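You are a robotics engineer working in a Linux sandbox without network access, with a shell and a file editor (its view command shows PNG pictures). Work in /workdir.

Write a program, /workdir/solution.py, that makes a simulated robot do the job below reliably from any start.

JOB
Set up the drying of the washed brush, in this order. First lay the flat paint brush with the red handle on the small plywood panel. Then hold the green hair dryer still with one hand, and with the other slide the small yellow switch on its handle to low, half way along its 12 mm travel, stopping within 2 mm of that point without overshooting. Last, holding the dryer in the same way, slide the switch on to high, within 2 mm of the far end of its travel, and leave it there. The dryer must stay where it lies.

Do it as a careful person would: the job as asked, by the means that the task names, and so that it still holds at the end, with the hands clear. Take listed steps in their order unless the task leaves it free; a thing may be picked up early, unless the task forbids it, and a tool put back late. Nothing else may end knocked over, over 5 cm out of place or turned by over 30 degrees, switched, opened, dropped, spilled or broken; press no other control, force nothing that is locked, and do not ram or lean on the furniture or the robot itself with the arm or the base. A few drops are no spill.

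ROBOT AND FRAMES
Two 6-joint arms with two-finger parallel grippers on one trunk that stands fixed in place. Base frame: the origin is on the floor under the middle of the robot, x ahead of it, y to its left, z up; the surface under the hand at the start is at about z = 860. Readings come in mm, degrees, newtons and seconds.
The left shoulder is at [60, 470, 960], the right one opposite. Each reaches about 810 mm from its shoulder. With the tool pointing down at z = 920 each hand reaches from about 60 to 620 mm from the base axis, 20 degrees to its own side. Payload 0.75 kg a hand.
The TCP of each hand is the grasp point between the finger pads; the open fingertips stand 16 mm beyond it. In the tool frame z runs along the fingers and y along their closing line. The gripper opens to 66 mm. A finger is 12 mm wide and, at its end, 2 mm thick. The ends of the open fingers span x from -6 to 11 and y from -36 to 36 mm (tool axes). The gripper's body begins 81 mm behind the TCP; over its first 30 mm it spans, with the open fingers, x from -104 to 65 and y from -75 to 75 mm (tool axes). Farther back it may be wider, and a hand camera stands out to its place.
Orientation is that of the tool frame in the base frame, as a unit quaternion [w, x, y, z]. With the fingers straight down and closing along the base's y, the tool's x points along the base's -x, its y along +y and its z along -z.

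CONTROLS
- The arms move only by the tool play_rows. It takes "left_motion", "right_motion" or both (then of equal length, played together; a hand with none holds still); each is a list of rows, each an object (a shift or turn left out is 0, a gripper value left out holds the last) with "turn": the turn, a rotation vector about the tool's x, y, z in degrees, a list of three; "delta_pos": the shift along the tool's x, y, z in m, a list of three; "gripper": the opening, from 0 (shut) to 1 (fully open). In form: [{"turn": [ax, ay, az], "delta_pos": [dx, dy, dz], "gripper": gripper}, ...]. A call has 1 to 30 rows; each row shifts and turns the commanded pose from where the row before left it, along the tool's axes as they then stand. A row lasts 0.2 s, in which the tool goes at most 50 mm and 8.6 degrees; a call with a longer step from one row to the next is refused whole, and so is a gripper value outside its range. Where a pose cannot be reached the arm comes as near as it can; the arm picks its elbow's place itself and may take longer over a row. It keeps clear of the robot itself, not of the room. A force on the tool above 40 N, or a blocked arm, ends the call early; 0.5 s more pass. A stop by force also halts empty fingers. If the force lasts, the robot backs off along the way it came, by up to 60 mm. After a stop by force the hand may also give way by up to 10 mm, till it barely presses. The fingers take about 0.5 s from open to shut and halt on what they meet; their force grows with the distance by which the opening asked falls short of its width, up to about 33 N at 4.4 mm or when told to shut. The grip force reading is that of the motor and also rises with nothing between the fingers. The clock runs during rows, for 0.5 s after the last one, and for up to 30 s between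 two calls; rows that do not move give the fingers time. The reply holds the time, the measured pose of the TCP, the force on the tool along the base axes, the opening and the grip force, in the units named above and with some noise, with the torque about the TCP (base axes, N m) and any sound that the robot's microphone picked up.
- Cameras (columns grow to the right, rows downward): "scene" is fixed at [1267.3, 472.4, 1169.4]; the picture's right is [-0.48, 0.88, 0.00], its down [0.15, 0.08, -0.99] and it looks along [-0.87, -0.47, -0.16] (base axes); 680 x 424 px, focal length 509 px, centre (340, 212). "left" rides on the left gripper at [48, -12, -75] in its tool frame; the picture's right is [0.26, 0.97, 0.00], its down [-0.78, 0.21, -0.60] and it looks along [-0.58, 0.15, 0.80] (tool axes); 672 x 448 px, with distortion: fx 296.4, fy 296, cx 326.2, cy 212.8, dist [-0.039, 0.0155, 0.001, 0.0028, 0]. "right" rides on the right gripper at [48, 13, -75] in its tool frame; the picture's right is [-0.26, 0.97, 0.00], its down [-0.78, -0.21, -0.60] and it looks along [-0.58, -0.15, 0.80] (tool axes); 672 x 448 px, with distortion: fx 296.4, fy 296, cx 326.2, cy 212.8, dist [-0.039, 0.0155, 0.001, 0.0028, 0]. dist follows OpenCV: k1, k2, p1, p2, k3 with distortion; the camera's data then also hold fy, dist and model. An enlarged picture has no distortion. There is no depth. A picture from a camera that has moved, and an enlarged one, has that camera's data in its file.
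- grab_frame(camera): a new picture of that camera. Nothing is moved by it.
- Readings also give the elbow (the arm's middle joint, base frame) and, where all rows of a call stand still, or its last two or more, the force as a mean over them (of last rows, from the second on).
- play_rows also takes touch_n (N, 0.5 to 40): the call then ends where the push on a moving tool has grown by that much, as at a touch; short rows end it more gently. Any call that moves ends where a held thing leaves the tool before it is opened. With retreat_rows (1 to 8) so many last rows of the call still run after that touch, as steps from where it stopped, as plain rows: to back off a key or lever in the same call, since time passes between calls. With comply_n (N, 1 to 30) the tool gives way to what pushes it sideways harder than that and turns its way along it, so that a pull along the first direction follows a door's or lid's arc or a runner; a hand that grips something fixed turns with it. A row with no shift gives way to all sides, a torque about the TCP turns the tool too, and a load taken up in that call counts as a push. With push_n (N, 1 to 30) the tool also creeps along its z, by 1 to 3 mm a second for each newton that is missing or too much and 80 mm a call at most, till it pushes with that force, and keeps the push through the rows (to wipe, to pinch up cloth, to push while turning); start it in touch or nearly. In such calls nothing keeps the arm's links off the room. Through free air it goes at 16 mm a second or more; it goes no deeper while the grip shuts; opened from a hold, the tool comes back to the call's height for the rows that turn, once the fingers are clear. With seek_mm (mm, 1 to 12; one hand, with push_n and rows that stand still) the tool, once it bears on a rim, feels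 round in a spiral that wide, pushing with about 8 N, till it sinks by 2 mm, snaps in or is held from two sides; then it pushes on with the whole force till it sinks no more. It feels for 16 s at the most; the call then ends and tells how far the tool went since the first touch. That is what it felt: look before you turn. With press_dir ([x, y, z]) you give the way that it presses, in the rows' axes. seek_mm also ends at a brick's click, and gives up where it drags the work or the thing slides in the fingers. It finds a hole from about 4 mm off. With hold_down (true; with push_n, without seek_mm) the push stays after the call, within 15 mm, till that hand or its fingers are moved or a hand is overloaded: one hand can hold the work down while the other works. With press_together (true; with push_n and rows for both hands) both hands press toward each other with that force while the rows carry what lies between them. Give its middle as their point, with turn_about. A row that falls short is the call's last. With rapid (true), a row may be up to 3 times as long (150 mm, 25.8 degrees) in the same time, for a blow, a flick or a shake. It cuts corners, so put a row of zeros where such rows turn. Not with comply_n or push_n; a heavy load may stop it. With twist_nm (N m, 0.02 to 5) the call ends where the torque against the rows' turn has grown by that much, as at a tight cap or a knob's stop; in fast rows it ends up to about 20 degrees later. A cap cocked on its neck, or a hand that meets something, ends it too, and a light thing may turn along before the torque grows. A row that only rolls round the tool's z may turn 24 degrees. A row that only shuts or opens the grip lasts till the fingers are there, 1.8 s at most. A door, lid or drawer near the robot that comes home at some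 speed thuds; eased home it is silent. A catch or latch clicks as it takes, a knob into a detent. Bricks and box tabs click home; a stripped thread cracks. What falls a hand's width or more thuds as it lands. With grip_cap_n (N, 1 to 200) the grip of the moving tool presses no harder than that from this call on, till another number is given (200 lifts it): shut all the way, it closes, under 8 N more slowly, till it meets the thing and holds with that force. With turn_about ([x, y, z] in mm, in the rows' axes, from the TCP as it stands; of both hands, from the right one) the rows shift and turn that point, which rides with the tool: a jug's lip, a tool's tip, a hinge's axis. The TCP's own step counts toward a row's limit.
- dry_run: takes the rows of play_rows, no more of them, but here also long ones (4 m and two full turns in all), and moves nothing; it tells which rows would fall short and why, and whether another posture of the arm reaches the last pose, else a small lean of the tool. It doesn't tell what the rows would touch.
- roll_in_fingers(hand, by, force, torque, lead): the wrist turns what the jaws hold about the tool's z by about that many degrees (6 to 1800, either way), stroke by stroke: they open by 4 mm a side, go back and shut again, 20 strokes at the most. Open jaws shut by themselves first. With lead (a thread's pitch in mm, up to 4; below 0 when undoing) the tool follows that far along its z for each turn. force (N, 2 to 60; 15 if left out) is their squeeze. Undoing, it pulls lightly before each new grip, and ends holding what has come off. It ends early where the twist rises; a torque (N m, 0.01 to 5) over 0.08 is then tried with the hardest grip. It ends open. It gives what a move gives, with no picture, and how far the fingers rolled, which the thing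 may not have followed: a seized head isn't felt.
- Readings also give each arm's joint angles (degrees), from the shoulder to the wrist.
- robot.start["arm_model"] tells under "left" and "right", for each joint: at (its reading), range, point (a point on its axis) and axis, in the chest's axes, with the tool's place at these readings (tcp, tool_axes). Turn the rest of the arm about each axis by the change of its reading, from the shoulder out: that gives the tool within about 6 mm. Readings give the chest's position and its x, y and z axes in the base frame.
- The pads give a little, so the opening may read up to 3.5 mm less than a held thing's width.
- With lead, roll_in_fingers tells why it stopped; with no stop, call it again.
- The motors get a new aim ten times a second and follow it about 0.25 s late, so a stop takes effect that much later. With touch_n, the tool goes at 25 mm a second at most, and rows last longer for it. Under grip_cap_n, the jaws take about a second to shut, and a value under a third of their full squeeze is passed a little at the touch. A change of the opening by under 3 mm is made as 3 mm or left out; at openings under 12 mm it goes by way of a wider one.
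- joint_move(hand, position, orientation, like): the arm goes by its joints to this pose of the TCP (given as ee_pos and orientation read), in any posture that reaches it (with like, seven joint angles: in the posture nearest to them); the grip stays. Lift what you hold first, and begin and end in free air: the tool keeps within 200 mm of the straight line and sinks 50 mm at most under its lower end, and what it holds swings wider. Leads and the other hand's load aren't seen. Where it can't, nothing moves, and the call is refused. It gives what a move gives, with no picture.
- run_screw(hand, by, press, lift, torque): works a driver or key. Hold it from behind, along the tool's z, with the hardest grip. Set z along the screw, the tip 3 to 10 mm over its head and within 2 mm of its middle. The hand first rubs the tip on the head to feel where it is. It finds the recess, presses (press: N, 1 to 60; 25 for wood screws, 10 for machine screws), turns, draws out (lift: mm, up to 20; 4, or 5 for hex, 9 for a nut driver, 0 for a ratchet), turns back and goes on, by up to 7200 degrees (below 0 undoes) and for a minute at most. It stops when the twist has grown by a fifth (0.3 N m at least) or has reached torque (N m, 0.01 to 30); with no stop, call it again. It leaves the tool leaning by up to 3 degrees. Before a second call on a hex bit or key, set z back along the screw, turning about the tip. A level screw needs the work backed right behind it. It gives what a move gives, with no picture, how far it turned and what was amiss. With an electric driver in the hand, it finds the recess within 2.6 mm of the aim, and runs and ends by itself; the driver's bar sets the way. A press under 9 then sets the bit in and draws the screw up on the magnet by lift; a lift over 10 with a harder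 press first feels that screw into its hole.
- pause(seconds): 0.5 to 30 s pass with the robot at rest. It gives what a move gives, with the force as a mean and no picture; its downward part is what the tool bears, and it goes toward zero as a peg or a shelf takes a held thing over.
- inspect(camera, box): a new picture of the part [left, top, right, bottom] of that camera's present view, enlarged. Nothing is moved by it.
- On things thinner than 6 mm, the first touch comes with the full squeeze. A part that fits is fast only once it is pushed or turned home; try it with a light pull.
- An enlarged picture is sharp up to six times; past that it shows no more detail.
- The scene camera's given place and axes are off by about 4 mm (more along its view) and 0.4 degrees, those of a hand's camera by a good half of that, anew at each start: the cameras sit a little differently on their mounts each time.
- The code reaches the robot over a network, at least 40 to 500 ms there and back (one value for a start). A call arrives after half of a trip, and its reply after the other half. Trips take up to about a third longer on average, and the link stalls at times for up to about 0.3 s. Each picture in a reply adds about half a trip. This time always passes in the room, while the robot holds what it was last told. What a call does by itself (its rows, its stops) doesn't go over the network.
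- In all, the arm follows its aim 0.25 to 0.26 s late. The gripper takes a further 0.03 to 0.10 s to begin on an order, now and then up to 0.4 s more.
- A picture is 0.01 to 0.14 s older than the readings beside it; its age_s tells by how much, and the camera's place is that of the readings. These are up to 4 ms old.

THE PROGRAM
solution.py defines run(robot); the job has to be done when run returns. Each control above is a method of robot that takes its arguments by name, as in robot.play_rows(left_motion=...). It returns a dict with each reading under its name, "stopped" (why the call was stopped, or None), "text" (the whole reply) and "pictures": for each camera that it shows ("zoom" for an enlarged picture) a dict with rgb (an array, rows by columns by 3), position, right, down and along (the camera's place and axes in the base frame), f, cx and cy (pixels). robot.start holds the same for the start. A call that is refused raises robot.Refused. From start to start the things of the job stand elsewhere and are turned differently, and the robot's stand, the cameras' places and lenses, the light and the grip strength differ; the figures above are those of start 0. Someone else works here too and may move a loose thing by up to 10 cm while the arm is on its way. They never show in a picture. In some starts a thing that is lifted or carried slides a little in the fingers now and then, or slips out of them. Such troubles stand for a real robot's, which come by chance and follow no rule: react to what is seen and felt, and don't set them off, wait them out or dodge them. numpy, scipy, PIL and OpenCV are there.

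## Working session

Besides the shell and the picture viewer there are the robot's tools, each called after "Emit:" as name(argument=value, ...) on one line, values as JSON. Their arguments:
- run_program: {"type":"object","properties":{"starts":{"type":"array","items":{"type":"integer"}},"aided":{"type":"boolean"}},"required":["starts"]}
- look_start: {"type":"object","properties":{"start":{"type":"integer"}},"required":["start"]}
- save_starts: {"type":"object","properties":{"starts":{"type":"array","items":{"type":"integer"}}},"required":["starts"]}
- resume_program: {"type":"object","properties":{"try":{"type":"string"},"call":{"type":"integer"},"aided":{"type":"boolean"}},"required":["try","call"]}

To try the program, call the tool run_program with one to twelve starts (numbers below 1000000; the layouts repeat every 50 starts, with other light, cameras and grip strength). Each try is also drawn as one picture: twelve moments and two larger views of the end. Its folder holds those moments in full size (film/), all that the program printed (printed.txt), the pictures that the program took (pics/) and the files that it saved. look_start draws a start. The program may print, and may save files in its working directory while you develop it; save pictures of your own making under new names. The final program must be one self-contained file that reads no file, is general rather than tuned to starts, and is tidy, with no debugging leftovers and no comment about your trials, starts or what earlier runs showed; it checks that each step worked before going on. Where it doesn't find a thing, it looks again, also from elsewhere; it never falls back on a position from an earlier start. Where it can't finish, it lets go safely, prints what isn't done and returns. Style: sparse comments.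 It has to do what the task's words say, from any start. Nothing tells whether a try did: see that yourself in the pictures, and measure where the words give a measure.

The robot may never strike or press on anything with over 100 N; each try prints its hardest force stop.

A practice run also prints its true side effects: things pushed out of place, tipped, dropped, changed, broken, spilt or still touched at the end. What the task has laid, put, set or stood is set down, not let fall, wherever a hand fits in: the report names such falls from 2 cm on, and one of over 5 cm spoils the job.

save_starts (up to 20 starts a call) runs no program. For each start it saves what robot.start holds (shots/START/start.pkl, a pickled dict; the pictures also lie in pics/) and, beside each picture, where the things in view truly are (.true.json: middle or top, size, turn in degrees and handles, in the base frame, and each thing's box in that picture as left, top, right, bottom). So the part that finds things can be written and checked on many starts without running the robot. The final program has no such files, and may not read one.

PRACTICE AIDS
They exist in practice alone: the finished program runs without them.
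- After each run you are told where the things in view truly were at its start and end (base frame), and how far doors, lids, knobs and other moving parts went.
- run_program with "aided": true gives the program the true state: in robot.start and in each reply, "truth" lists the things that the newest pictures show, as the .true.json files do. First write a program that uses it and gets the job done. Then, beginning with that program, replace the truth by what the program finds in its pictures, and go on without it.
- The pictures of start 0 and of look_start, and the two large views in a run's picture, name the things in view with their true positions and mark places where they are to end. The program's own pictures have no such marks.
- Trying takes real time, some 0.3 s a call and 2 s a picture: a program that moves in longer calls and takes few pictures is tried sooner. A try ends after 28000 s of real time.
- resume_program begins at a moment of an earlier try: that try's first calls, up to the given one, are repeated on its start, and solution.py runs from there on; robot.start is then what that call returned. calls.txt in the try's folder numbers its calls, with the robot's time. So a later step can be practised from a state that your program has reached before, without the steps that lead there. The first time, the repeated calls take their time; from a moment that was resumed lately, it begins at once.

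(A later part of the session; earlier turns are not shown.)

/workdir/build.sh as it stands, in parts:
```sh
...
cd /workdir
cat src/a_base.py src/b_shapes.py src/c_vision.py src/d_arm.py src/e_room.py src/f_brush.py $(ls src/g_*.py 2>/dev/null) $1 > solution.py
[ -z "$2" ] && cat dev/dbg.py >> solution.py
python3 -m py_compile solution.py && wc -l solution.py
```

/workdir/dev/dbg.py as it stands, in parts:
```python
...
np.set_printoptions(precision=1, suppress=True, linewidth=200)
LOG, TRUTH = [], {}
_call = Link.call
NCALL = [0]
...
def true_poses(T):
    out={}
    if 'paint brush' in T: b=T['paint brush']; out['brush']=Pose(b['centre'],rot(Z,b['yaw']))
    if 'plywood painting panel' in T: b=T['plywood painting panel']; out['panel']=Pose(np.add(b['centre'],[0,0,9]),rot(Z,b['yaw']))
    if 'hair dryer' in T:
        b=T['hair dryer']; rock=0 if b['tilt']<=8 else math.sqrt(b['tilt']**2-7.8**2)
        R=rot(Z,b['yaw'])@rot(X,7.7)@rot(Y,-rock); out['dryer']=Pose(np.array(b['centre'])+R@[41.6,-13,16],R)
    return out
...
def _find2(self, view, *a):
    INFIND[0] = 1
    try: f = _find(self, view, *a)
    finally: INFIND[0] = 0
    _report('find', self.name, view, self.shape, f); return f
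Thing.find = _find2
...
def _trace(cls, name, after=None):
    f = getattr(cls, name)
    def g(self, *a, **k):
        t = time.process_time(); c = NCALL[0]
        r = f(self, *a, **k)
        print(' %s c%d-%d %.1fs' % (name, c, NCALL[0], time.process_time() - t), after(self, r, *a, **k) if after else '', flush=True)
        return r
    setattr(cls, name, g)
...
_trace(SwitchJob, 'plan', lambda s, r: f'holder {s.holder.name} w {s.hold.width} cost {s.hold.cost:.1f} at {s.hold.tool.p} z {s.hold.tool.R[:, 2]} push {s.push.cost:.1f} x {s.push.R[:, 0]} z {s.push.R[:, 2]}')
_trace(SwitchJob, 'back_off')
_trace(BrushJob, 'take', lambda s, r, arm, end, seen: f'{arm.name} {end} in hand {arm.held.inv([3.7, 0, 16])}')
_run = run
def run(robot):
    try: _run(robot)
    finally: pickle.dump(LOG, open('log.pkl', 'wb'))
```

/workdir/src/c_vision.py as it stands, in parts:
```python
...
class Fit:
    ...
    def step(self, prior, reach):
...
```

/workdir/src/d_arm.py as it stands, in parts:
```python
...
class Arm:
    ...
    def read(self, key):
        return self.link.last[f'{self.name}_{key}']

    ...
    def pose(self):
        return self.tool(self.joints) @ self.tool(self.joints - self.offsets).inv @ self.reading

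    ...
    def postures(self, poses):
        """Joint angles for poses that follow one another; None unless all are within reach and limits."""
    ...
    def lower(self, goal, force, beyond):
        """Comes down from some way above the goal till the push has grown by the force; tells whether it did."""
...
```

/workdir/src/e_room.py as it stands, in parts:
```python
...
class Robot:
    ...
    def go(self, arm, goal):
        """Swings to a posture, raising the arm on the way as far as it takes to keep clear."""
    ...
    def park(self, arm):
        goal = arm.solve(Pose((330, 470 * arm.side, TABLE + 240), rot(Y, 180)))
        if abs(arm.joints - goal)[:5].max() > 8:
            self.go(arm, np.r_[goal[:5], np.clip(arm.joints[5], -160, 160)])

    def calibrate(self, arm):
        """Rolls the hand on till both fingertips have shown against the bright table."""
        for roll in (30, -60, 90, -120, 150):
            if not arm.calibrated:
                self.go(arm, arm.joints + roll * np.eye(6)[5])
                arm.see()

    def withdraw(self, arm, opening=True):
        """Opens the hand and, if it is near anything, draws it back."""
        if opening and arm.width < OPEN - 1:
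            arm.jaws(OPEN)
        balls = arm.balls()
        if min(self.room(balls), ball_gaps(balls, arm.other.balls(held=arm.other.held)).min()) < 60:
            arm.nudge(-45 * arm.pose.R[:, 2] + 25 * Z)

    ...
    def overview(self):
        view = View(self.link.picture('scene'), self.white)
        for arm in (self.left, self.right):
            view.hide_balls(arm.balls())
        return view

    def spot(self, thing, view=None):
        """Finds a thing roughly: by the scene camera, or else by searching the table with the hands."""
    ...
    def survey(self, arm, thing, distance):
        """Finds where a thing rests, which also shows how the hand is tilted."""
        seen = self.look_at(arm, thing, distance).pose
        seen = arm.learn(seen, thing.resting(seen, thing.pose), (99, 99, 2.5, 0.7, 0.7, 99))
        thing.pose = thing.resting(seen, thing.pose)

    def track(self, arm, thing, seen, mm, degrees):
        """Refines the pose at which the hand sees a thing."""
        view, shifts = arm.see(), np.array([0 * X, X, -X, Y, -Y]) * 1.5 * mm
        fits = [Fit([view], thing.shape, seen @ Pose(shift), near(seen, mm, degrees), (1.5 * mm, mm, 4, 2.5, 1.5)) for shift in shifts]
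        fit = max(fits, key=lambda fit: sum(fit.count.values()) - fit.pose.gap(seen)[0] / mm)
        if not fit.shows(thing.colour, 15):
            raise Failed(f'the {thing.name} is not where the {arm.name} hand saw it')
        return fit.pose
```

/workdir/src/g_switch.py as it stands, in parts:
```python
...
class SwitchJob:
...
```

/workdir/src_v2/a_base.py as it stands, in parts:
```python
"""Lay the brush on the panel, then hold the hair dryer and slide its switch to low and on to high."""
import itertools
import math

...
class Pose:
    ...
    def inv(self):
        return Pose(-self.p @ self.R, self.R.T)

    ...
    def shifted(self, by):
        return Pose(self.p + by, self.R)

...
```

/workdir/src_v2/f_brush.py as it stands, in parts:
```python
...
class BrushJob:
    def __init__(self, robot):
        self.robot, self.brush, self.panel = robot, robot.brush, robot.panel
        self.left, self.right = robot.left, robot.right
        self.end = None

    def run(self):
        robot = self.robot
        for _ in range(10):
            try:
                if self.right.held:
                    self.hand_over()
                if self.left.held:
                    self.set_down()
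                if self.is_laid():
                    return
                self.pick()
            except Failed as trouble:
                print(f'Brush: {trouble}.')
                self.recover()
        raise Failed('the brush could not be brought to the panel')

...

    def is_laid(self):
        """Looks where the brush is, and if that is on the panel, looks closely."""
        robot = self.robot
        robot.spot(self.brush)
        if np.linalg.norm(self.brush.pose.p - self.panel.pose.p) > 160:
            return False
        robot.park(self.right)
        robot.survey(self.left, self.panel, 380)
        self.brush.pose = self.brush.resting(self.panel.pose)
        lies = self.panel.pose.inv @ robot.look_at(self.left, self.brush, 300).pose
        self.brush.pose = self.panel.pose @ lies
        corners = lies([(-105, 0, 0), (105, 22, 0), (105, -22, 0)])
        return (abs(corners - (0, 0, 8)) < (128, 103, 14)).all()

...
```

```bash
cd /workdir; cat > src/h_main.py <<'E'
# ---------------------------------------------------------------- the job

def attempt(step, times=3):
    for left in reversed(range(times)):
        try:
            return step()
        except Failed:
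            if not left:
                raise


def run(robot):
    robot = Robot(robot)
    brush, switch = BrushJob(robot), SwitchJob(robot)
    try:
        attempt(robot.look_round)
        brush.run()
        switch.run()
        print(f'Done: the brush lies on the panel and the switch is at {switch.slide:.1f} mm.')
    except Failed as trouble:
        brush.give_up()
        steps = {'the brush on the panel': brush.laid, 'the switch to low': switch.was_low, 'the switch to high': False}
        print(f'Stopped, as {trouble}. Not done: {", ".join(step for step, done in steps.items() if not done)}.')
E
python3 - <<'E'
def sub(p, pairs):
    s=open(p).read()
    for a,b in pairs:
        assert s.count(a)==1,(p,a,s.count(a))
        s=s.replace(a,b)
    open(p,'w').write(s)
sub('src/e_room.py',[
("    def track(self, arm,", '''    def look_round(self):
        view = self.overview()
        for thing in (self.dryer, self.panel, self.brush):
            self.spot(thing, view)
        for arm in (self.left, self.right):
            self.calibrate(arm)
        for arm, thing, distance in ((self.left, self.panel, 380), (self.right, self.dryer, 280)):
            self.park(arm.other)
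            self.survey(arm, thing, distance)

    def track(self, arm,''')])
sub('src/f_brush.py',[
("        self.end = None\n","        self.end, self.laid = None, False\n"),
("""                if self.is_laid():
                    return
""","""                self.laid = self.is_laid()
                if self.laid:
                    return
"""),
("    def is_laid(self):",'''    def give_up(self):
        """Puts a brush that is still held back where it lay, and takes the hands away."""
        for arm in (self.left, self.right):
            with contextlib.suppress(Failed):
                if arm.held:
                    goal = self.brush.pose @ arm.held.inv
                    for q in arm.postures([goal.shifted(45 * Z)]) or ():
                        self.robot.go(arm, q)
                    arm.lower(arm.pose.shifted((goal.p - arm.pose.p) * Z), 6, 15)
            arm.held = None
            with contextlib.suppress(Failed):
                self.robot.withdraw(arm)
                self.robot.park(arm)

    def is_laid(self):''')])
sub('src/a_base.py',[("import itertools\n","import contextlib\nimport itertools\n")])
s=open('dev/dbg.py').read()
s=s.replace("LOG, TRUTH = [], {}\n","""LOG, TRUTH, BRIEF = [], {}, []
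import builtins
_DBG = open('dbg.txt', 'w')
def print(*a, **k):
    builtins.print(*a, file=_DBG, flush=True)
    if not str(a[0]).startswith(' ') or 'stopped' in str(a[0]): BRIEF.append('c%d ' % NCALL[0] + ' '.join(map(str, a))[:200])
""")
s=s.replace("_trace(SwitchJob, 'back_off')","_trace(SwitchJob, 'back_off', lambda s, r: BRIEF.append('s=%.1f/%s' % (s.slide, TRUTH.get('hair dryer switch', {}).get('now'))))\n_trace(SwitchJob, 'take_hold', lambda s, r: BRIEF.append('hold %s %d/%.0f' % (s.holder.name, s.hold.width, s.holder.width)))\n_trace(BrushJob, 'is_laid', lambda s, r: r and BRIEF.append('laid c%d %s' % (NCALL[0], s.panel.pose.inv(s.brush.pose.p))))")
s=s.replace("f'{arm.name} {end} in hand {arm.held.inv([3.7, 0, 16])}')","(BRIEF.append(f'{arm.name} {end}'), f'{arm.name} {end} in hand {arm.held.inv([3.7, 0, 16])}', 'true', arm.pose([3.7, 0, 16]) - true_poses(TRUTH).get('brush', Pose()).p))")
s=s.replace("    finally: pickle.dump(LOG, open('log.pkl', 'wb'))","    finally:\n        pickle.dump(LOG, open('log.pkl', 'wb')); builtins.print(' | '.join(BRIEF))")
open('dev/dbg.py','w').write(s)
E
./build.sh src/h_main.py
```

```text
1351 solution.py
```

Emit:
run_program(starts=[1,3,5,6,7,9], aided=true)

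```text
start 1: the program ran to its end; ended at 109 s after 90 calls; force stops 1, the hardest at 40 N; side effects: none; picture: runs/016_start1/film.png
truly, at the start (base frame, mm): paint brush middle [519.0, -402.0, 868.0], turned -50.0 degrees; plywood painting panel middle [455.0, 216.0, 869.0], turned -165.0 degrees; hair dryer middle [549.0, -189.0, 892.0], turned -90.0 degrees; hair dryer switch middle [534.0, -231.0, 911.0], slid to -0.0 (shut 0.0, open 12.0); spray can cap middle [685.0, 450.0, 1034.0], turned -80.0 degrees; spray nozzle middle [647.0, 622.0, 1008.0], slid to -0.0 (shut 0.0, open 3.0); black spray can middle [685.0, 450.0, 943.0], turned -80.0 degrees; webbing spray can middle [647.0, 622.0, 929.0], turned -53.0 degrees; grey painted glass shard middle [471.0, 806.0, 865.0], turned -90.0 degrees; white painted glass shard middle [528.0, 805.0, 865.0], turned -90.0 degrees; spray can cap middle [820.0, 415.0, 1034.0], turned -105.0 degrees
truly, at the end (base frame, mm): paint brush middle [520.0, -405.0, 868.0], turned -50.0 degrees; plywood painting panel middle [455.0, 216.0, 869.0], turned -165.0 degrees; hair dryer middle [549.0, -189.0, 892.0], turned -90.0 degrees; hair dryer switch middle [534.0, -231.0, 911.0], slid to -0.0 (shut 0.0, open 12.0)
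truly, parts that move: hair dryer switch slides from 0 (shut) to 12 (open) mm: -0 at the start, -0 to -0 on the way, -0 at the end; spray nozzle slides from 0 (shut) to 3 (open) mm: -0 at the start, -0 to -0 on the way, -0 at the end
right handle | c55 Brush: the left hand does not get to its place. | c56 Brush: play_rows was refused: row 1 steps farther than a row can; nothing moved. | c57 Brush: play_rows was refused: row 1 steps farther than a row can; nothing moved. | c58 Brush: play_rows was refused: row 1 steps farther than a row can; nothing moved. | c59 Brush: play_rows was refused: row 1 steps farther than a row can; nothing moved. | c60 Brush: play_rows was refused: row 1 steps farther than a row can; nothing moved. | c61 Brush: play_rows was refused: row 1 steps farther than a row can; nothing moved. | c62 Brush: play_rows was refused: row 1 steps farther than a row can; nothing moved. | c63 Brush: play_rows was refused: row 1 steps farther than a row can; nothing moved. | c79    [stopped] 79 stopped in row 1 (right hand): the force on the tool passed its limit at 40 N (the readings are from after the stop); the commanded pose is now the measured one clock: 104.8
left_ee_po | c81 Stopped, as the brush could not be brought to the panel. Not done: the brush on the panel, the switch to low, the switch to high.

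start 3: the program ran to its end; ended at 81 s after 71 calls; force stops 0; side effects: none; picture: runs/016_start3/film.png
truly, at the start (base frame, mm): paint brush middle [499.0, -448.0, 868.0], turned -24.0 degrees; plywood painting panel middle [427.0, 259.0, 869.0], turned 122.0 degrees; hair dryer middle [427.0, -207.0, 890.0], turned -34.0 degrees; hair dryer switch middle [451.0, -241.0, 915.0], slid to -0.0 (shut 0.0, open 12.0); hair dryer impeller middle [509.0, -182.0, 906.0], turned to -1.2 degrees (shut 0.0, open 360.0)
truly, at the end (base frame, mm): paint brush middle [499.0, -448.0, 868.0], turned -24.0 degrees; plywood painting panel middle [427.0, 259.0, 869.0], turned 122.0 degrees; hair dryer middle [427.0, -207.0, 890.0], turned -34.0 degrees; hair dryer switch middle [451.0, -241.0, 915.0], slid to -0.0 (shut 0.0, open 12.0); spray can cap middle [635.0, 450.0, 1034.0], turned -80.0 degrees; spray nozzle middle [597.0, 622.0, 1008.0], slid to -0.0 (shut 0.0, open 3.0); black spray can middle [635.0, 450.0, 943.0], turned -80.0 degrees; webbing spray can middle [597.0, 622.0, 929.0], turned -53.0 degrees; hair dryer impeller middle [509.0, -182.0, 906.0], turned to -1.2 degrees (shut 0.0, open 360.0); grey painted glass shard middle [421.0, 806.0, 865.0], turned -90.0 degrees; white painted glass shard middle [478.0, 805.0, 865.0], turned -90.0 degrees; spray can cap middle [770.0, 415.0, 1034.0], turned -105.0 degrees
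truly, parts that move: hair dryer switch slides from 0 (shut) to 12 (open) mm: -0 at the start, -0 to -0 on the way, -0 at the end; hair dryer impeller turns from 0 (shut) to 360 (open) degrees: -1.2 at the start, -1.2 to -1.2 on the way, -1.2 at the end; spray nozzle slides from 0 (shut) to 3 (open) mm: -0 at the start, -0 to -0 on the way, -0 at the end
c15 Brush: the brush is not where the right hand saw it. | c21 Brush: the brush is not where the right hand saw it. | c26 Brush: the brush is not where the right hand saw it. | c32 Brush: the brush is not where the right hand saw it. | c39 Brush: the brush is not where the right hand saw it. | c46 Brush: the brush is not where the right hand saw it. | c52 Brush: the brush is not where the right hand saw it. | c57 Brush: the brush is not where the right hand saw it. | c62 Brush: the brush is not where the right hand saw it. | c70 Brush: the brush is not where the right hand saw it. | c71 Stopped, as the brush could not be brought to the panel. Not done: the brush on the panel, the switch to low, the switch to high.

start 5: the program ran to its end; ended at 582 s after 525 calls; force stops 0; side effects: none; picture: runs/016_start5/film.png
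truly, at the start (base frame, mm): paint brush middle [483.0, -467.0, 868.0], turned 138.0 degrees; plywood painting panel middle [464.0, 196.0, 869.0], turned -80.0 degrees; hair dryer middle [564.0, -240.0, 891.0], turned 91.0 degrees; spray can cap middle [635.0, 450.0, 1034.0], turned -80.0 degrees; spray nozzle middle [597.0, 622.0, 1008.0], slid to -0.0 (shut 0.0, open 3.0); black spray can middle [635.0, 450.0, 943.0], turned -80.0 degrees; webbing spray can middle [597.0, 622.0, 929.0], turned -53.0 degrees; hair dryer impeller middle [497.0, -186.0, 900.0], turned to -1.5 degrees (shut 0.0, open 360.0); spray can cap middle [770.0, 415.0, 1034.0], turned -105.0 degrees; white spray can middle [770.0, 415.0, 943.0], turned -105.0 degrees; grey painted glass shard middle [421.0, 806.0, 865.0], turned -90.0 degrees; white painted glass shard middle [478.0, 805.0, 865.0], turned -90.0 degrees
truly, at the end (base frame, mm): paint brush middle [446.0, 192.0, 886.0], turned 105.0 degrees; plywood painting panel middle [441.0, 199.0, 869.0], turned -77.0 degrees; hair dryer middle [564.0, -240.0, 891.0], turned 91.0 degrees; spray can cap middle [635.0, 450.0, 1034.0], turned -80.0 degrees; spray nozzle middle [597.0, 622.0, 1008.0], slid to -0.0 (shut 0.0, open 3.0); black spray can middle [635.0, 450.0, 943.0], turned -80.0 degrees; webbing spray can middle [597.0, 622.0, 929.0], turned -53.0 degrees; hair dryer impeller middle [497.0, -186.0, 900.0], turned to -1.5 degrees (shut 0.0, open 360.0); spray can cap middle [770.0, 415.0, 1034.0], turned -105.0 degrees
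truly, parts that move: spray nozzle slides from 0 (shut) to 3 (open) mm: -0 at the start, -0 to -0 on the way, -0 at the end; hair dryer impeller turns from 0 (shut) to 360 (open) degrees: -1.5 at the start, -1.5 to -1.5 on the way, -1.5 at the end; hair dryer switch slides from 0 (shut) to 12 (open) mm: -0 at the start, -0 to -0 on the way, -0 at the end
right handle | left ferrule | left ferrule | left ferrule | left ferrule | left ferrule | left ferrule | left ferrule | left ferrule | left ferrule | left ferrule | c525 Stopped, as the brush could not be brought to the panel. Not done: the brush on the panel, the switch to low, the switch to high.

start 6: the program ran to its end; ended at 586 s after 495 calls; force stops 0; side effects: none; picture: runs/016_start6/film.png
truly, at the start (base frame, mm): paint brush middle [487.0, -420.0, 868.0], turned -50.0 degrees; plywood painting panel middle [473.0, 315.0, 869.0], turned -146.0 degrees; hair dryer middle [554.0, -86.0, 891.0], turned 90.0 degrees; hair dryer switch middle [570.0, -44.0, 911.0], slid to -0.0 (shut 0.0, open 12.0)
truly, at the end (base frame, mm): paint brush middle [472.0, 314.0, 886.0], turned -147.0 degrees; plywood painting panel middle [472.0, 316.0, 869.0], turned -146.0 degrees; hair dryer middle [538.0, -74.0, 891.0], turned 83.0 degrees; hair dryer switch middle [558.0, -34.0, 911.0], slid to 0.0 (shut 0.0, open 12.0)
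truly, parts that move: hair dryer switch slides from 0 (shut) to 12 (open) mm: -0 at the start, -0 to 4.6 on the way, 0 at the end; hair dryer impeller turns from 0 (shut) to 360 (open) degrees: -1.6 at the start, -1.6 to -1.6 on the way, -1.6 at the end; spray nozzle slides from 0 (shut) to 3 (open) mm: -0 at the start, -0 to -0 on the way, -0 at the end
right handle | left ferrule | left ferrule | laid c133 [ 3.7 -0.6 16.5] | hold left 0/0 | c168 Switch: the dryer is not where the right hand saw it. | hold left 0/0 | c208 Switch: the dryer is not where the right hand saw it. | hold left 0/0 | c245 Switch: the dryer is not where the right hand saw it. | hold left 0/0 | s=0.1/0.0 | c349 Switch: the switch does not follow the finger. | hold left 0/0 | s=4.8/4.5 | s=0.2/0.0 | c489 Switch: the switch does not follow the finger. | c495 Stopped, as the switch could not be set. Not done: the switch to high.

start 7: the program ran to its end; ended at 303 s after 201 calls; force stops 0; side effects: hair dryer was pushed out of place; dryer cord was pushed out of place; picture: runs/016_start7/film.png
truly, at the start (base frame, mm): paint brush middle [454.0, -329.0, 868.0], turned 47.0 degrees; plywood painting panel middle [409.0, 250.0, 869.0], turned -118.0 degrees; hair dryer middle [444.0, -83.0, 888.0], turned -19.0 degrees; hair dryer impeller middle [516.0, -38.0, 906.0], turned to -0.5 degrees (shut 0.0, open 360.0)
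truly, at the end (base frame, mm): paint brush middle [413.0, 293.0, 886.0], turned 68.0 degrees; plywood painting panel middle [418.0, 279.0, 869.0], turned -110.0 degrees; hair dryer middle [478.0, 52.0, 891.0], turned -87.0 degrees; hair dryer switch middle [477.0, 10.0, 912.0], slid to 12.0 (shut 0.0, open 12.0); spray can cap middle [635.0, 550.0, 1034.0], turned -80.0 degrees; black spray can middle [635.0, 550.0, 943.0], turned -80.0 degrees
truly, parts that move: hair dryer impeller turns from 0 (shut) to 360 (open) degrees: -0.5 at the start, -1.7 to -0.5 on the way, -1.7 at the end; hair dryer switch slides from 0 (shut) to 12 (open) mm: -0 at the start, -0 to 12 on the way, 12 at the end
right handle | left ferrule | laid c79 [ 7.7  6.1 14.4] | hold left 54/57 | s=6.3/6.3 | s=12.0/12.0 | c201 Done: the brush lies on the panel and the switch is at 12.0 mm.

start 9: the program ran to its end; ended at 615 s after 562 calls; force stops 0; side effects: none; picture: runs/016_start9/film.png
truly, at the start (base frame, mm): paint brush middle [482.0, -402.0, 868.0], turned 95.0 degrees; plywood painting panel middle [478.0, 160.0, 869.0], turned -30.0 degrees; hair dryer middle [517.0, -128.0, 888.0], turned -109.0 degrees; hair dryer switch middle [490.0, -159.0, 913.0], slid to -0.0 (shut 0.0, open 12.0)
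truly, at the end (base frame, mm): paint brush middle [479.0, 159.0, 886.0], turned 126.0 degrees; plywood painting panel middle [476.0, 168.0, 869.0], turned -29.0 degrees; hair dryer middle [541.0, -104.0, 888.0], turned -138.0 degrees; hair dryer switch middle [502.0, -118.0, 914.0], slid to -0.0 (shut 0.0, open 12.0)
truly, parts that move: hair dryer switch slides from 0 (shut) to 12 (open) mm: -0 at the start, -0 to -0 on the way, -0 at the end
right handle | left ferrule | left ferrule | left ferrule | left ferrule | left ferrule | left ferrule | left ferrule | left ferrule | left ferrule | left ferrule | c562 Stopped, as the brush could not be brought to the panel. Not done: the brush on the panel, the switch to low, the switch to high.
```

```bash
cd /workdir; cut -c1-210 runs/016_start1/dbg.txt | head -40; echo; cut -c1-210 runs/016_start3/dbg.txt | sed -n 8,24p
```

```text
  f001 c1 find dryer [ 533.8 -229.   908.1] -90.3 up [-0.4  7.6] err [-0.2  1.6  2.   0.4  0.  -0.3] {'yellow': (10, 0.83), 'plate': (3, 0.38), 'green': (122, 0.88)}
  f002 c1 find panel [440.9 214.9 871.4] 15.0 up [-0.3 -0.3] err [ -14.1   -1.1   -6.6   -0.4   -0.6 -179.9] {'wood': (79, 0.99)}
  f003 c1 find brush [ 521.6 -394.3  873. ] -50.8 up [ 0.2 -0.7] err [ 2.6  7.7  5.  -0.6  0.4 -0.8] {'red': (45, 0.63), 'bristle': (37, 0.97)}
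 go c1-2 0.0s right [  0.  -16.5  99.7   0.   96.8  32.7] miss [-4.6 -0.4  2.8] w 66.1
 go c2-3 0.0s left [-31.3  10.   58.5   0.  111.4  32.5] miss [ 0.7 -0.6 -1.4] w 66.1
  f004 c4 find panel [464.6 230.2 875.4] 16.3 up [1.9 2.3] err [   9.6   14.2   -2.6    1.8    4.2 -178.6] {'wood': (72, 0.95)}
 learn c4-4 0.0s left [ 0.  -0.2 -0.2 -2.9 -0.1 -0. ] lens [ 47.8 -11.3 -75.3] True
 go c4-5 0.0s left [  0.  -16.5  99.7   0.   96.8  32.2] miss [-2.8  1.4  3.3] w 66.1
 go c5-6 0.0s right [ 33.6  30.2  42.3  -0.9  92.6 123.5] miss [ 1.1  1.8 -0.8] w 66.1
  f005 c7 find dryer [ 539.2 -235.   906.5] -90.0 up [1.8 8.9] err [ 5.3 -4.4  0.3 -1.8 -1.2  0.1] {'yellow': (27, 1.0), 'plate': (55, 0.93), 'green': (141, 0.97)}
 learn c7-7 0.0s right [-0.  -0.1 -0.1  1.7  0.2  0.2] lens [ 45.5  15.5 -71.1] True
  f006 c8 find brush [ 522.1 -394.   873.1] -50.6 up [ 0.2 -0.7] err [ 3.1  8.   5.1 -0.6  0.4 -0.6] {'red': (45, 0.63), 'bristle': (37, 0.97)}
 is_laid c7-8 0.4s False
 go c8-9 0.0s right [ 11.1   8.2  83.6  -0.5  73.3 151.8] miss [-2.4 -4.1  9.6] w 66.1
  f007 c10 find brush [ 517.1 -395.1  872.4] -49.2 up [-0.4 -4.1] err [-1.9  6.9  4.4 -2.3  3.4  0.8] {'red': (142, 1.0), 'bristle': (40, 0.85)}
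 go c10-12 0.0s right [ 32.8  14.   92.  -25.7  75.9 -92.1] miss [-2.3 -1.5 -6. ] w 66.1
 settle c12-13 0.0s right miss [-0.4 -0.1 -2.  -0.1  0.1 -0. ] lag [2.3 1.3 6.8]
  f008 c14 fit brush [ 516.8 -393.1  874.5] -49.3 up [-1.1 -3.9] err [-2.2  8.9  6.5 -1.7  3.7  0.8] {'red': (155, 1.0)}
 settle c14-16 0.0s right miss [-0.8 -0.2 -2.8  0.1 -0.1 -0.1] lag [2.6 3.3 6.5]
  f009 c17 fit brush [ 517.5 -393.3  872.1] -49.0 up [-1.3 -3.6] err [-1.5  8.7  4.1 -1.4  3.6  1. ] {'red': (143, 0.99)}
 jaws c17-18 0.0s right (48.5,) w 49.0 F 0.2
 settle c18-20 0.0s right miss [ 0.2  0.1  0.3 -0.1  0.1  0.1] lag [2.2 3.4 5.3]
 lower c20-33 0.0s right True tip [ 467.2 -335.8  865.2] F [-0.3, 0.6, 14.4]
 jaws c34-35 0.0s right (0,) w 30.2 F 33.3
 take c34-35 0.0s (None, 'right handle in hand [-76.5   0.5  -8.9]', 'true', array([-51.7,  66.6,  -3. ]))
 go c36-38 0.3s right [30.2 32.  75.9 26.4 69.6 91.4] miss [-0.1  0.7 -0.8] w 30.2
 settle c38-38 0.0s right miss [-0.1  0.7 -0.8  0.3  0.1 -0.2] lag [ 0.1 -0.7  0.8]
 go c38-39 0.0s left [ -51.4   35.1   51.    -7.2   73.  -160.5] miss [-0.9 -2.7  2.9] w 66.1
  f010 c40 fit brush [428.8 -74.5 907.1] 109.0 up [5.7 2.9] err [ -5.2 -12.5   2.1   4.4   4.6   0.1] {'red': (48, 1.0), 'bristle': (61, 1.0)}
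Brush: the left hand does not get to its place.
 go c55-56 0.0s right [30.2 32.  75.9 26.4 69.6 91.4] miss [-1.7  0.5 -0. ] w 30.2
 settle c56-56 0.0s right miss [-1.7  0.5 -0.   0.1  0.  -0.1] lag [ 1.7 -0.5  0. ]
Brush: play_rows was refused: row 1 steps farther than a row can; nothing moved.
 go c56-57 0.0s right [30.2 32.  75.9 26.4 69.6 91.4] miss [-1.7  0.5  0.1] w 30.2
 settle c57-57 0.0s right miss [-1.7  0.5  0.1  0.1  0.  -0.1] lag [ 1.7 -0.5 -0.1]
Brush: play_rows was refused: row 1 steps farther than a row can; nothing moved.
 go c57-58 0.0s right [30.2 32.  75.9 26.4 69.6 91.4] miss [-1.7  0.5  0.2] w 30.2
 settle c58-58 0.0s right miss [-1.7  0.5  0.2  0.1  0.  -0.1] lag [ 1.7 -0.5 -0.2]
Brush: play_rows was refused: row 1 steps farther than a row can; nothing moved.
 go c58-59 0.0s right [30.2 32.  75.9 26.4 69.6 91.4] miss [-1.7  0.5  0.3] w 30.2

 learn c6-6 0.0s left [-0.  -0.  -0.1  0.6 -0.3 -0. ] lens [ 48.5 -13.1 -78.2] True
 go c6-7 0.0s left [  0.  -16.6  99.8   0.   96.8 -36.9] miss [-3.2 -1.5  3.9] w 66.0
 go c7-8 0.0s right [ 34.9   9.5  73.6   0.   96.9 -31.6] miss [ 3.3  2.2 -2.2] w 66.0
  f005 c9 find dryer [ 454.9 -247.4  909.9] -31.3 up [10.3  5. ] err [ 4.3 -5.5  0.3 -3.7 -0.7  3.4] {'yellow': (30, 1.0), 'plate': (60, 0.91), 'green': (113, 0.62)}
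 learn c9-9 0.0s right [-0.1 -0.4 -0.2  9.8  1.9  0. ] lens [ 47.   13.2 -75.3] True
  f006 c10 find brush [ 516.5 -442.4  871.8] -24.8 up [ 0.2 -0.6] err [17.5  5.6  3.8 -0.6  0.  -0.8] {'red': (64, 0.77), 'bristle': (41, 0.77)}
 is_laid c9-10 0.2s False
 go c10-11 0.0s right [ 4.5 12.7 77.3  0.  90.   1. ] miss [-1.5 -2.1 -5.2] w 66.0
  f007 c12 find brush [ 475.7 -391.4  870.8] -22.7 up [-2.6  1.6] err [-23.3  56.6   2.8   2.5   1.8   1.3] {'red': (61, 1.0), 'bristle': (60, 1.0)}
 go c12-13 0.0s right [  28.6   -9.9  120.7  -20.    55.3 -118.9] miss [-2.  -0.   3.2] w 66.0
 settle c13-14 0.0s right miss [ 1.  -0.8  2.7  0.9 -1.2  0.1] lag [ 1.5  0.4 -5.5]
  f008 c15 fit brush [ 473.6 -395.6  870.9] -22.0 up [-2.6  1.6] err [-25.4  52.4   2.9   2.5   1.8   1.9] {'red': (2, 0.01)}
Brush: the brush is not where the right hand saw it.
  f009 c16 find brush [ 516.6 -442.2  871.9] -24.7 up [ 0.3 -0.6] err [17.6  5.8  3.9 -0.7  0.  -0.7] {'red': (65, 0.78), 'bristle': (41, 0.77)}
 is_laid c15-16 0.3s False
 go c16-17 0.0s right [   0.1    4.9   89.     0.9   71.1 -153.6] miss [ 1.7 -0.1 -1.1] w 66.0
  f010 c18 find brush [ 483.6 -395.1  879.1] -22.5 up [-5.   3.5] err [-15.4  52.9  11.1   5.2   3.2   1.4] {'red': (118, 0.81), 'bristle': (63, 1.0)}
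```

View /workdir/runs/016_start1/film.png

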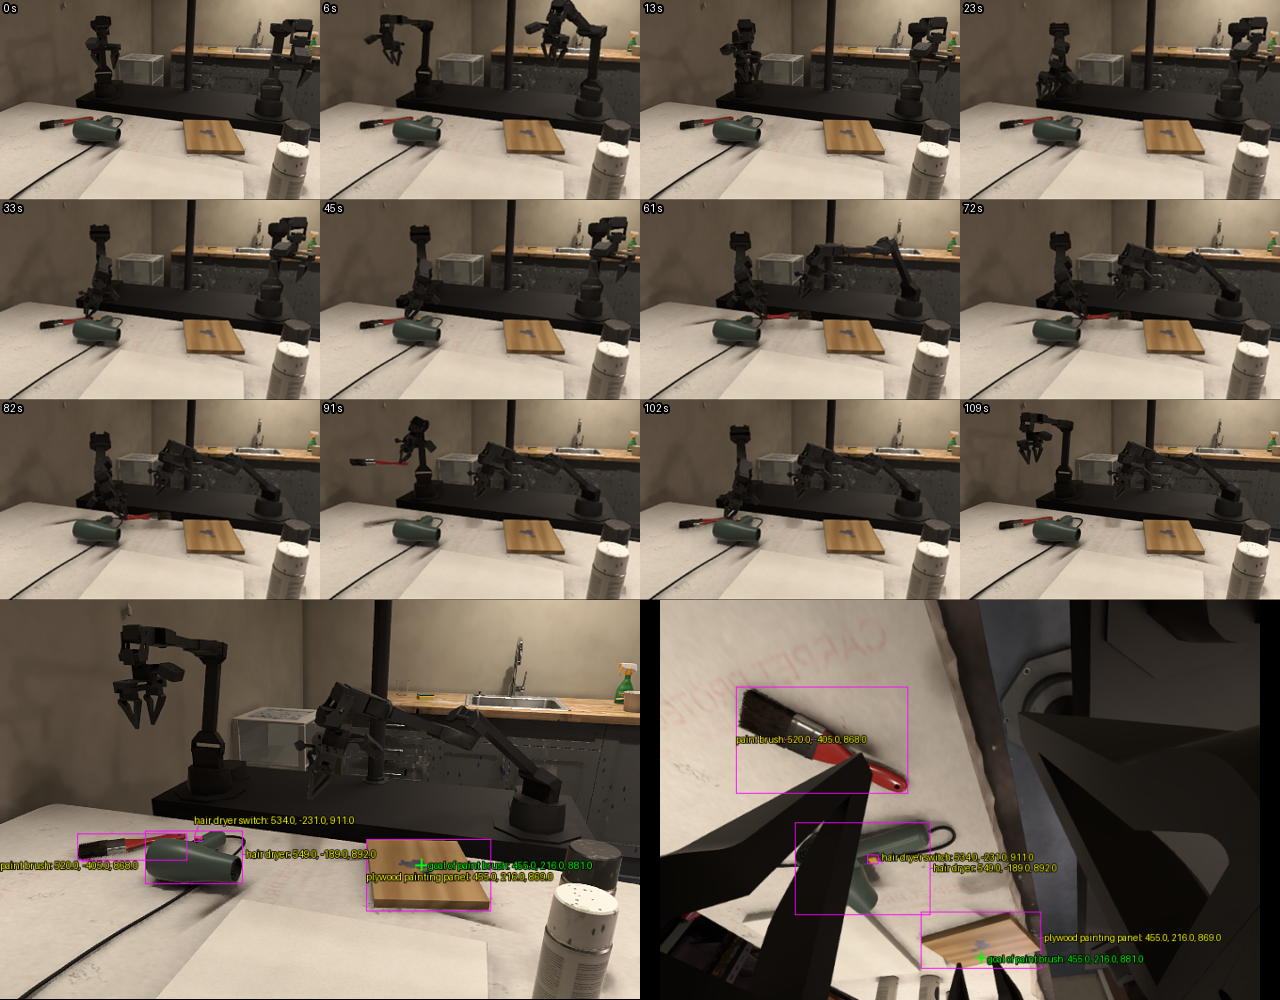

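```bash
cd /workdir; ls; wc -l src/*.py dev/*.py; cat build.sh; cat src/a_base.py src/b_shapes.py
```

```text
__pycache__
build.sh
dev
pics
runs
shots
solution.py
src
src_v1
src_v2
start0
   82 src/a_base.py
   75 src/b_shapes.py
  258 src/c_vision.py
  234 src/d_arm.py
  152 src/e_room.py
  201 src/f_brush.py
  227 src/g_switch.py
   23 src/h_main.py
  134 dev/core0.py
   99 dev/dbg.py
   42 dev/e1.py
   31 dev/e2.py
   29 dev/e3.py
    8 dev/m1.py
   25 dev/m2.py
    8 dev/m3.py
   14 dev/mont.py
   94 dev/shape.py
   11 dev/showlog.py
   30 dev/util.py
 1777 total
#!/bin/bash
# usage: build.sh main.py [nodbg]
cd /workdir
cat src/a_base.py src/b_shapes.py src/c_vision.py src/d_arm.py src/e_room.py src/f_brush.py $(ls src/g_*.py 2>/dev/null) $1 > solution.py
[ -z "$2" ] && cat dev/dbg.py >> solution.py
python3 -m py_compile solution.py && wc -l solution.py
"""Lay the brush on the panel, then hold the hair dryer and slide its switch to low and on to high."""
import contextlib
import itertools
import math

import cv2
import numpy as np
from scipy.spatial.transform import Rotation

TABLE = 860.0
X, Y, Z = np.eye(3)


class Failed(Exception):
    """A step didn't work; it may be tried again."""


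# ---------------------------------------------------------------- geometry

def unit(v):
    return np.asarray(v, float) / np.linalg.norm(v)


def rot(axis, degrees):
    x, y, z = axis
    k = np.array([[0, -z, y], [z, 0, -x], [-y, x, 0]])
    a = math.radians(degrees)
    return np.eye(3) + math.sin(a) * k + (1 - math.cos(a)) * k @ k


def from_vector(degrees):
    size = np.linalg.norm(degrees)
    return rot(np.asarray(degrees) / size, size) if size > 1e-9 else np.eye(3)


def to_vector(R):
    return Rotation.from_matrix(R).as_rotvec(degrees=True)


def heading(v):
    return math.degrees(math.atan2(v[1], v[0]))


def wrap(degrees):
    return (degrees + 180) % 360 - 180


class Pose:
    def __init__(self, p=(0, 0, 0), R=np.eye(3)):
        self.p, self.R = np.array(p, float), R

    def __matmul__(self, other):
        return Pose(self(other.p), self.R @ other.R)

    def __call__(self, points):
        return np.asarray(points) @ self.R.T + self.p

    @property
    def inv(self):
        return Pose(-self.p @ self.R, self.R.T)

    @property
    def yaw(self):
        return heading(self.R[:, 0])

    def shifted(self, by):
        return Pose(self.p + by, self.R)

    def back(self, mm):
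        return self.shifted(-mm * self.R[:, 2])

    def twist(self, other):
        """The shift and the turn, along the base axes, that lead to the other pose."""
        return np.r_[other.p - self.p, to_vector(other.R @ self.R.T)]

    def twisted(self, by):
        return Pose(self.p + by[:3], from_vector(by[3:]) @ self.R)

    def gap(self, other):
        return np.linalg.norm(self.p - other.p), np.linalg.norm(to_vector(self.R.T @ other.R))


# ---------------------------------------------------------------- shapes: lists of (colour, layer, convex points)

def rounded(a, b, r, n=5):
    t = np.linspace(0, np.pi / 2, n)
    return np.vstack([np.c_[sa * (a - r) + r * np.cos(t + k * np.pi / 2), sb * (b - r) + r * np.sin(t + k * np.pi / 2)]
                      for k, (sa, sb) in enumerate([(1, 1), (-1, 1), (-1, -1), (1, -1)])])


def block(xs, ys, zs):
    return np.array(list(itertools.product(xs, ys, zs)), float)


def slices(sections, axis):
    return np.vstack([np.insert(outline, axis, at, axis=1) for at, outline in sections])


# The dryer's frame lies on the handle's top, under the switch at off: y along the slide, x to the barrel's rear.
BARREL_Y, BARREL_Z = 79.0, -16.0
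BARREL = [(43.5, 34.8), (29.5, 38.9), (-2.4, 40), (-23.5, 39.2), (-73.4, 29.1), (-101.8, 25.9), (-126.5, 24.5)]
SWITCH_BACK = -6.5
DRYER_SLOPE = 7.9


def dryer_shape():
    t = np.linspace(0, 2 * np.pi, 48, endpoint=False)
    rings = [(x, np.c_[BARREL_Y + r * np.cos(t), BARREL_Z + r * np.sin(t)]) for x, r in BARREL]
    section = rounded(19.1, 15.9, 11.3)
    handle = [(y, section * k + [0, -15.9]) for y, k in ((50, 1), (-20, 1), (-81.5, 1), (-89.6, 0.835), (-93, 0.45))]
    knob = [(z, rounded(6.03 - i, 6.52 - i, 2.14 - i, 4)) for z, i in ((0.9, 2.1), (1.5, 0.62), (2.9, 0), (5.9, 0),
                                                                         (6.75, 0.16), (7.45, 0.62), (7.9, 1.3), (8.05, 2.1))]
    return [('yellow', 2, slices(knob, 2)), ('plate', 1, block((-8, 8), (-12, 26), (0, 0.8))),
            ('green', 0, slices(handle, 1))] + [('green', 3, slices(rings[a:b], 0)) for a, b in ((0, 5), (4, 6), (5, 7))]


def brush_shape():
    widths = [(-110, 2), (-107.8, 6.5), (-104.9, 9.5), (-100, 12.2), (-90.4, 13.8), (-80.7, 14.6), (-71, 14.4),
              (-61.3, 13.3), (-42, 10.4), (-29, 9.4), (-22.5, 10.6), (-13, 14.4), (-3.2, 18.8), (6.5, 21.4), (16.2, 23.2)]
    cuts = [(x, rounded(w, min(w, 7.2), min(w, 6.5), 4)) for x, w in widths]
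    return [('red', 0, slices(cuts[a:b], 0)) for a, b in ((0, 9), (8, 10), (9, 11), (10, 12), (11, 15))] + [
        ('steel', 0, slices([(x, rounded(25.3, 8.3, 6)) for x in (17.5, 54)], 0)),
        ('bristle', 0, slices([(x, rounded(24.8, 6.5, 3)) for x in (54, 109)], 0))]


DRYER, BRUSH = dryer_shape(), brush_shape()
PANEL = [('wood', 0, block((-125, 125), (-100, 100), (-18, 0)))]


def fingers(width, length=25, start=0):
    """The two wedges of the gripper in the tool frame, from their tips back."""
    return [('finger', 0, np.array([[x, side * (width / 2 + y), 16 - d] for d in (start, length)
                                    for x in (8.7 + 0.18 * d, -1.2 - 0.35 * d) for y in (0.1 * d - 0.36, 1.25 + 0.53 * d)]))
            for side in (1, -1)]


# For keeping clear, things and arms are sets of balls: rows of x, y, z, radius.
DRYER_BALLS = np.array([(x, BARREL_Y, BARREL_Z, r) for x, r in ((15, 43), (-15, 41), (-45, 36), (-72, 31), (-92, 29), (-110, 29))]
                       + [(0, y, BARREL_Z, 19) for y in range(-78, 50, 18)], float)
BRUSH_BALLS = np.array([(x, 0, 0, 12) for x in range(-100, -10, 20)] + [(x, y, 0, 12) for x in range(0, 110, 25) for y in (-15, 15)], float)
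HAND_BALLS = np.array([(0, y, -88, 24) for y in (-56, -28, 0, 28, 56)] + [
    (30, 0, -112, 26), (0, 0, -122, 38), (-52, 0, -130, 28), (-88, 0, -122, 28), (0, 0, -165, 38), (0, 0, -200, 40)], float)


def moved_balls(pose, balls):
    return np.c_[pose(balls[:, :3]), balls[:, 3]]


def ball_gaps(balls, others):
    return (np.linalg.norm(balls[:, None, :3] - others[:, :3], axis=2) - others[:, 3]).min(1) - balls[:, 3]


def box_gaps(balls, pose, low, high):
    local = pose.inv(balls[:, :3])
    return np.linalg.norm(local - np.clip(local, low, high), axis=1) - balls[:, 3]
```

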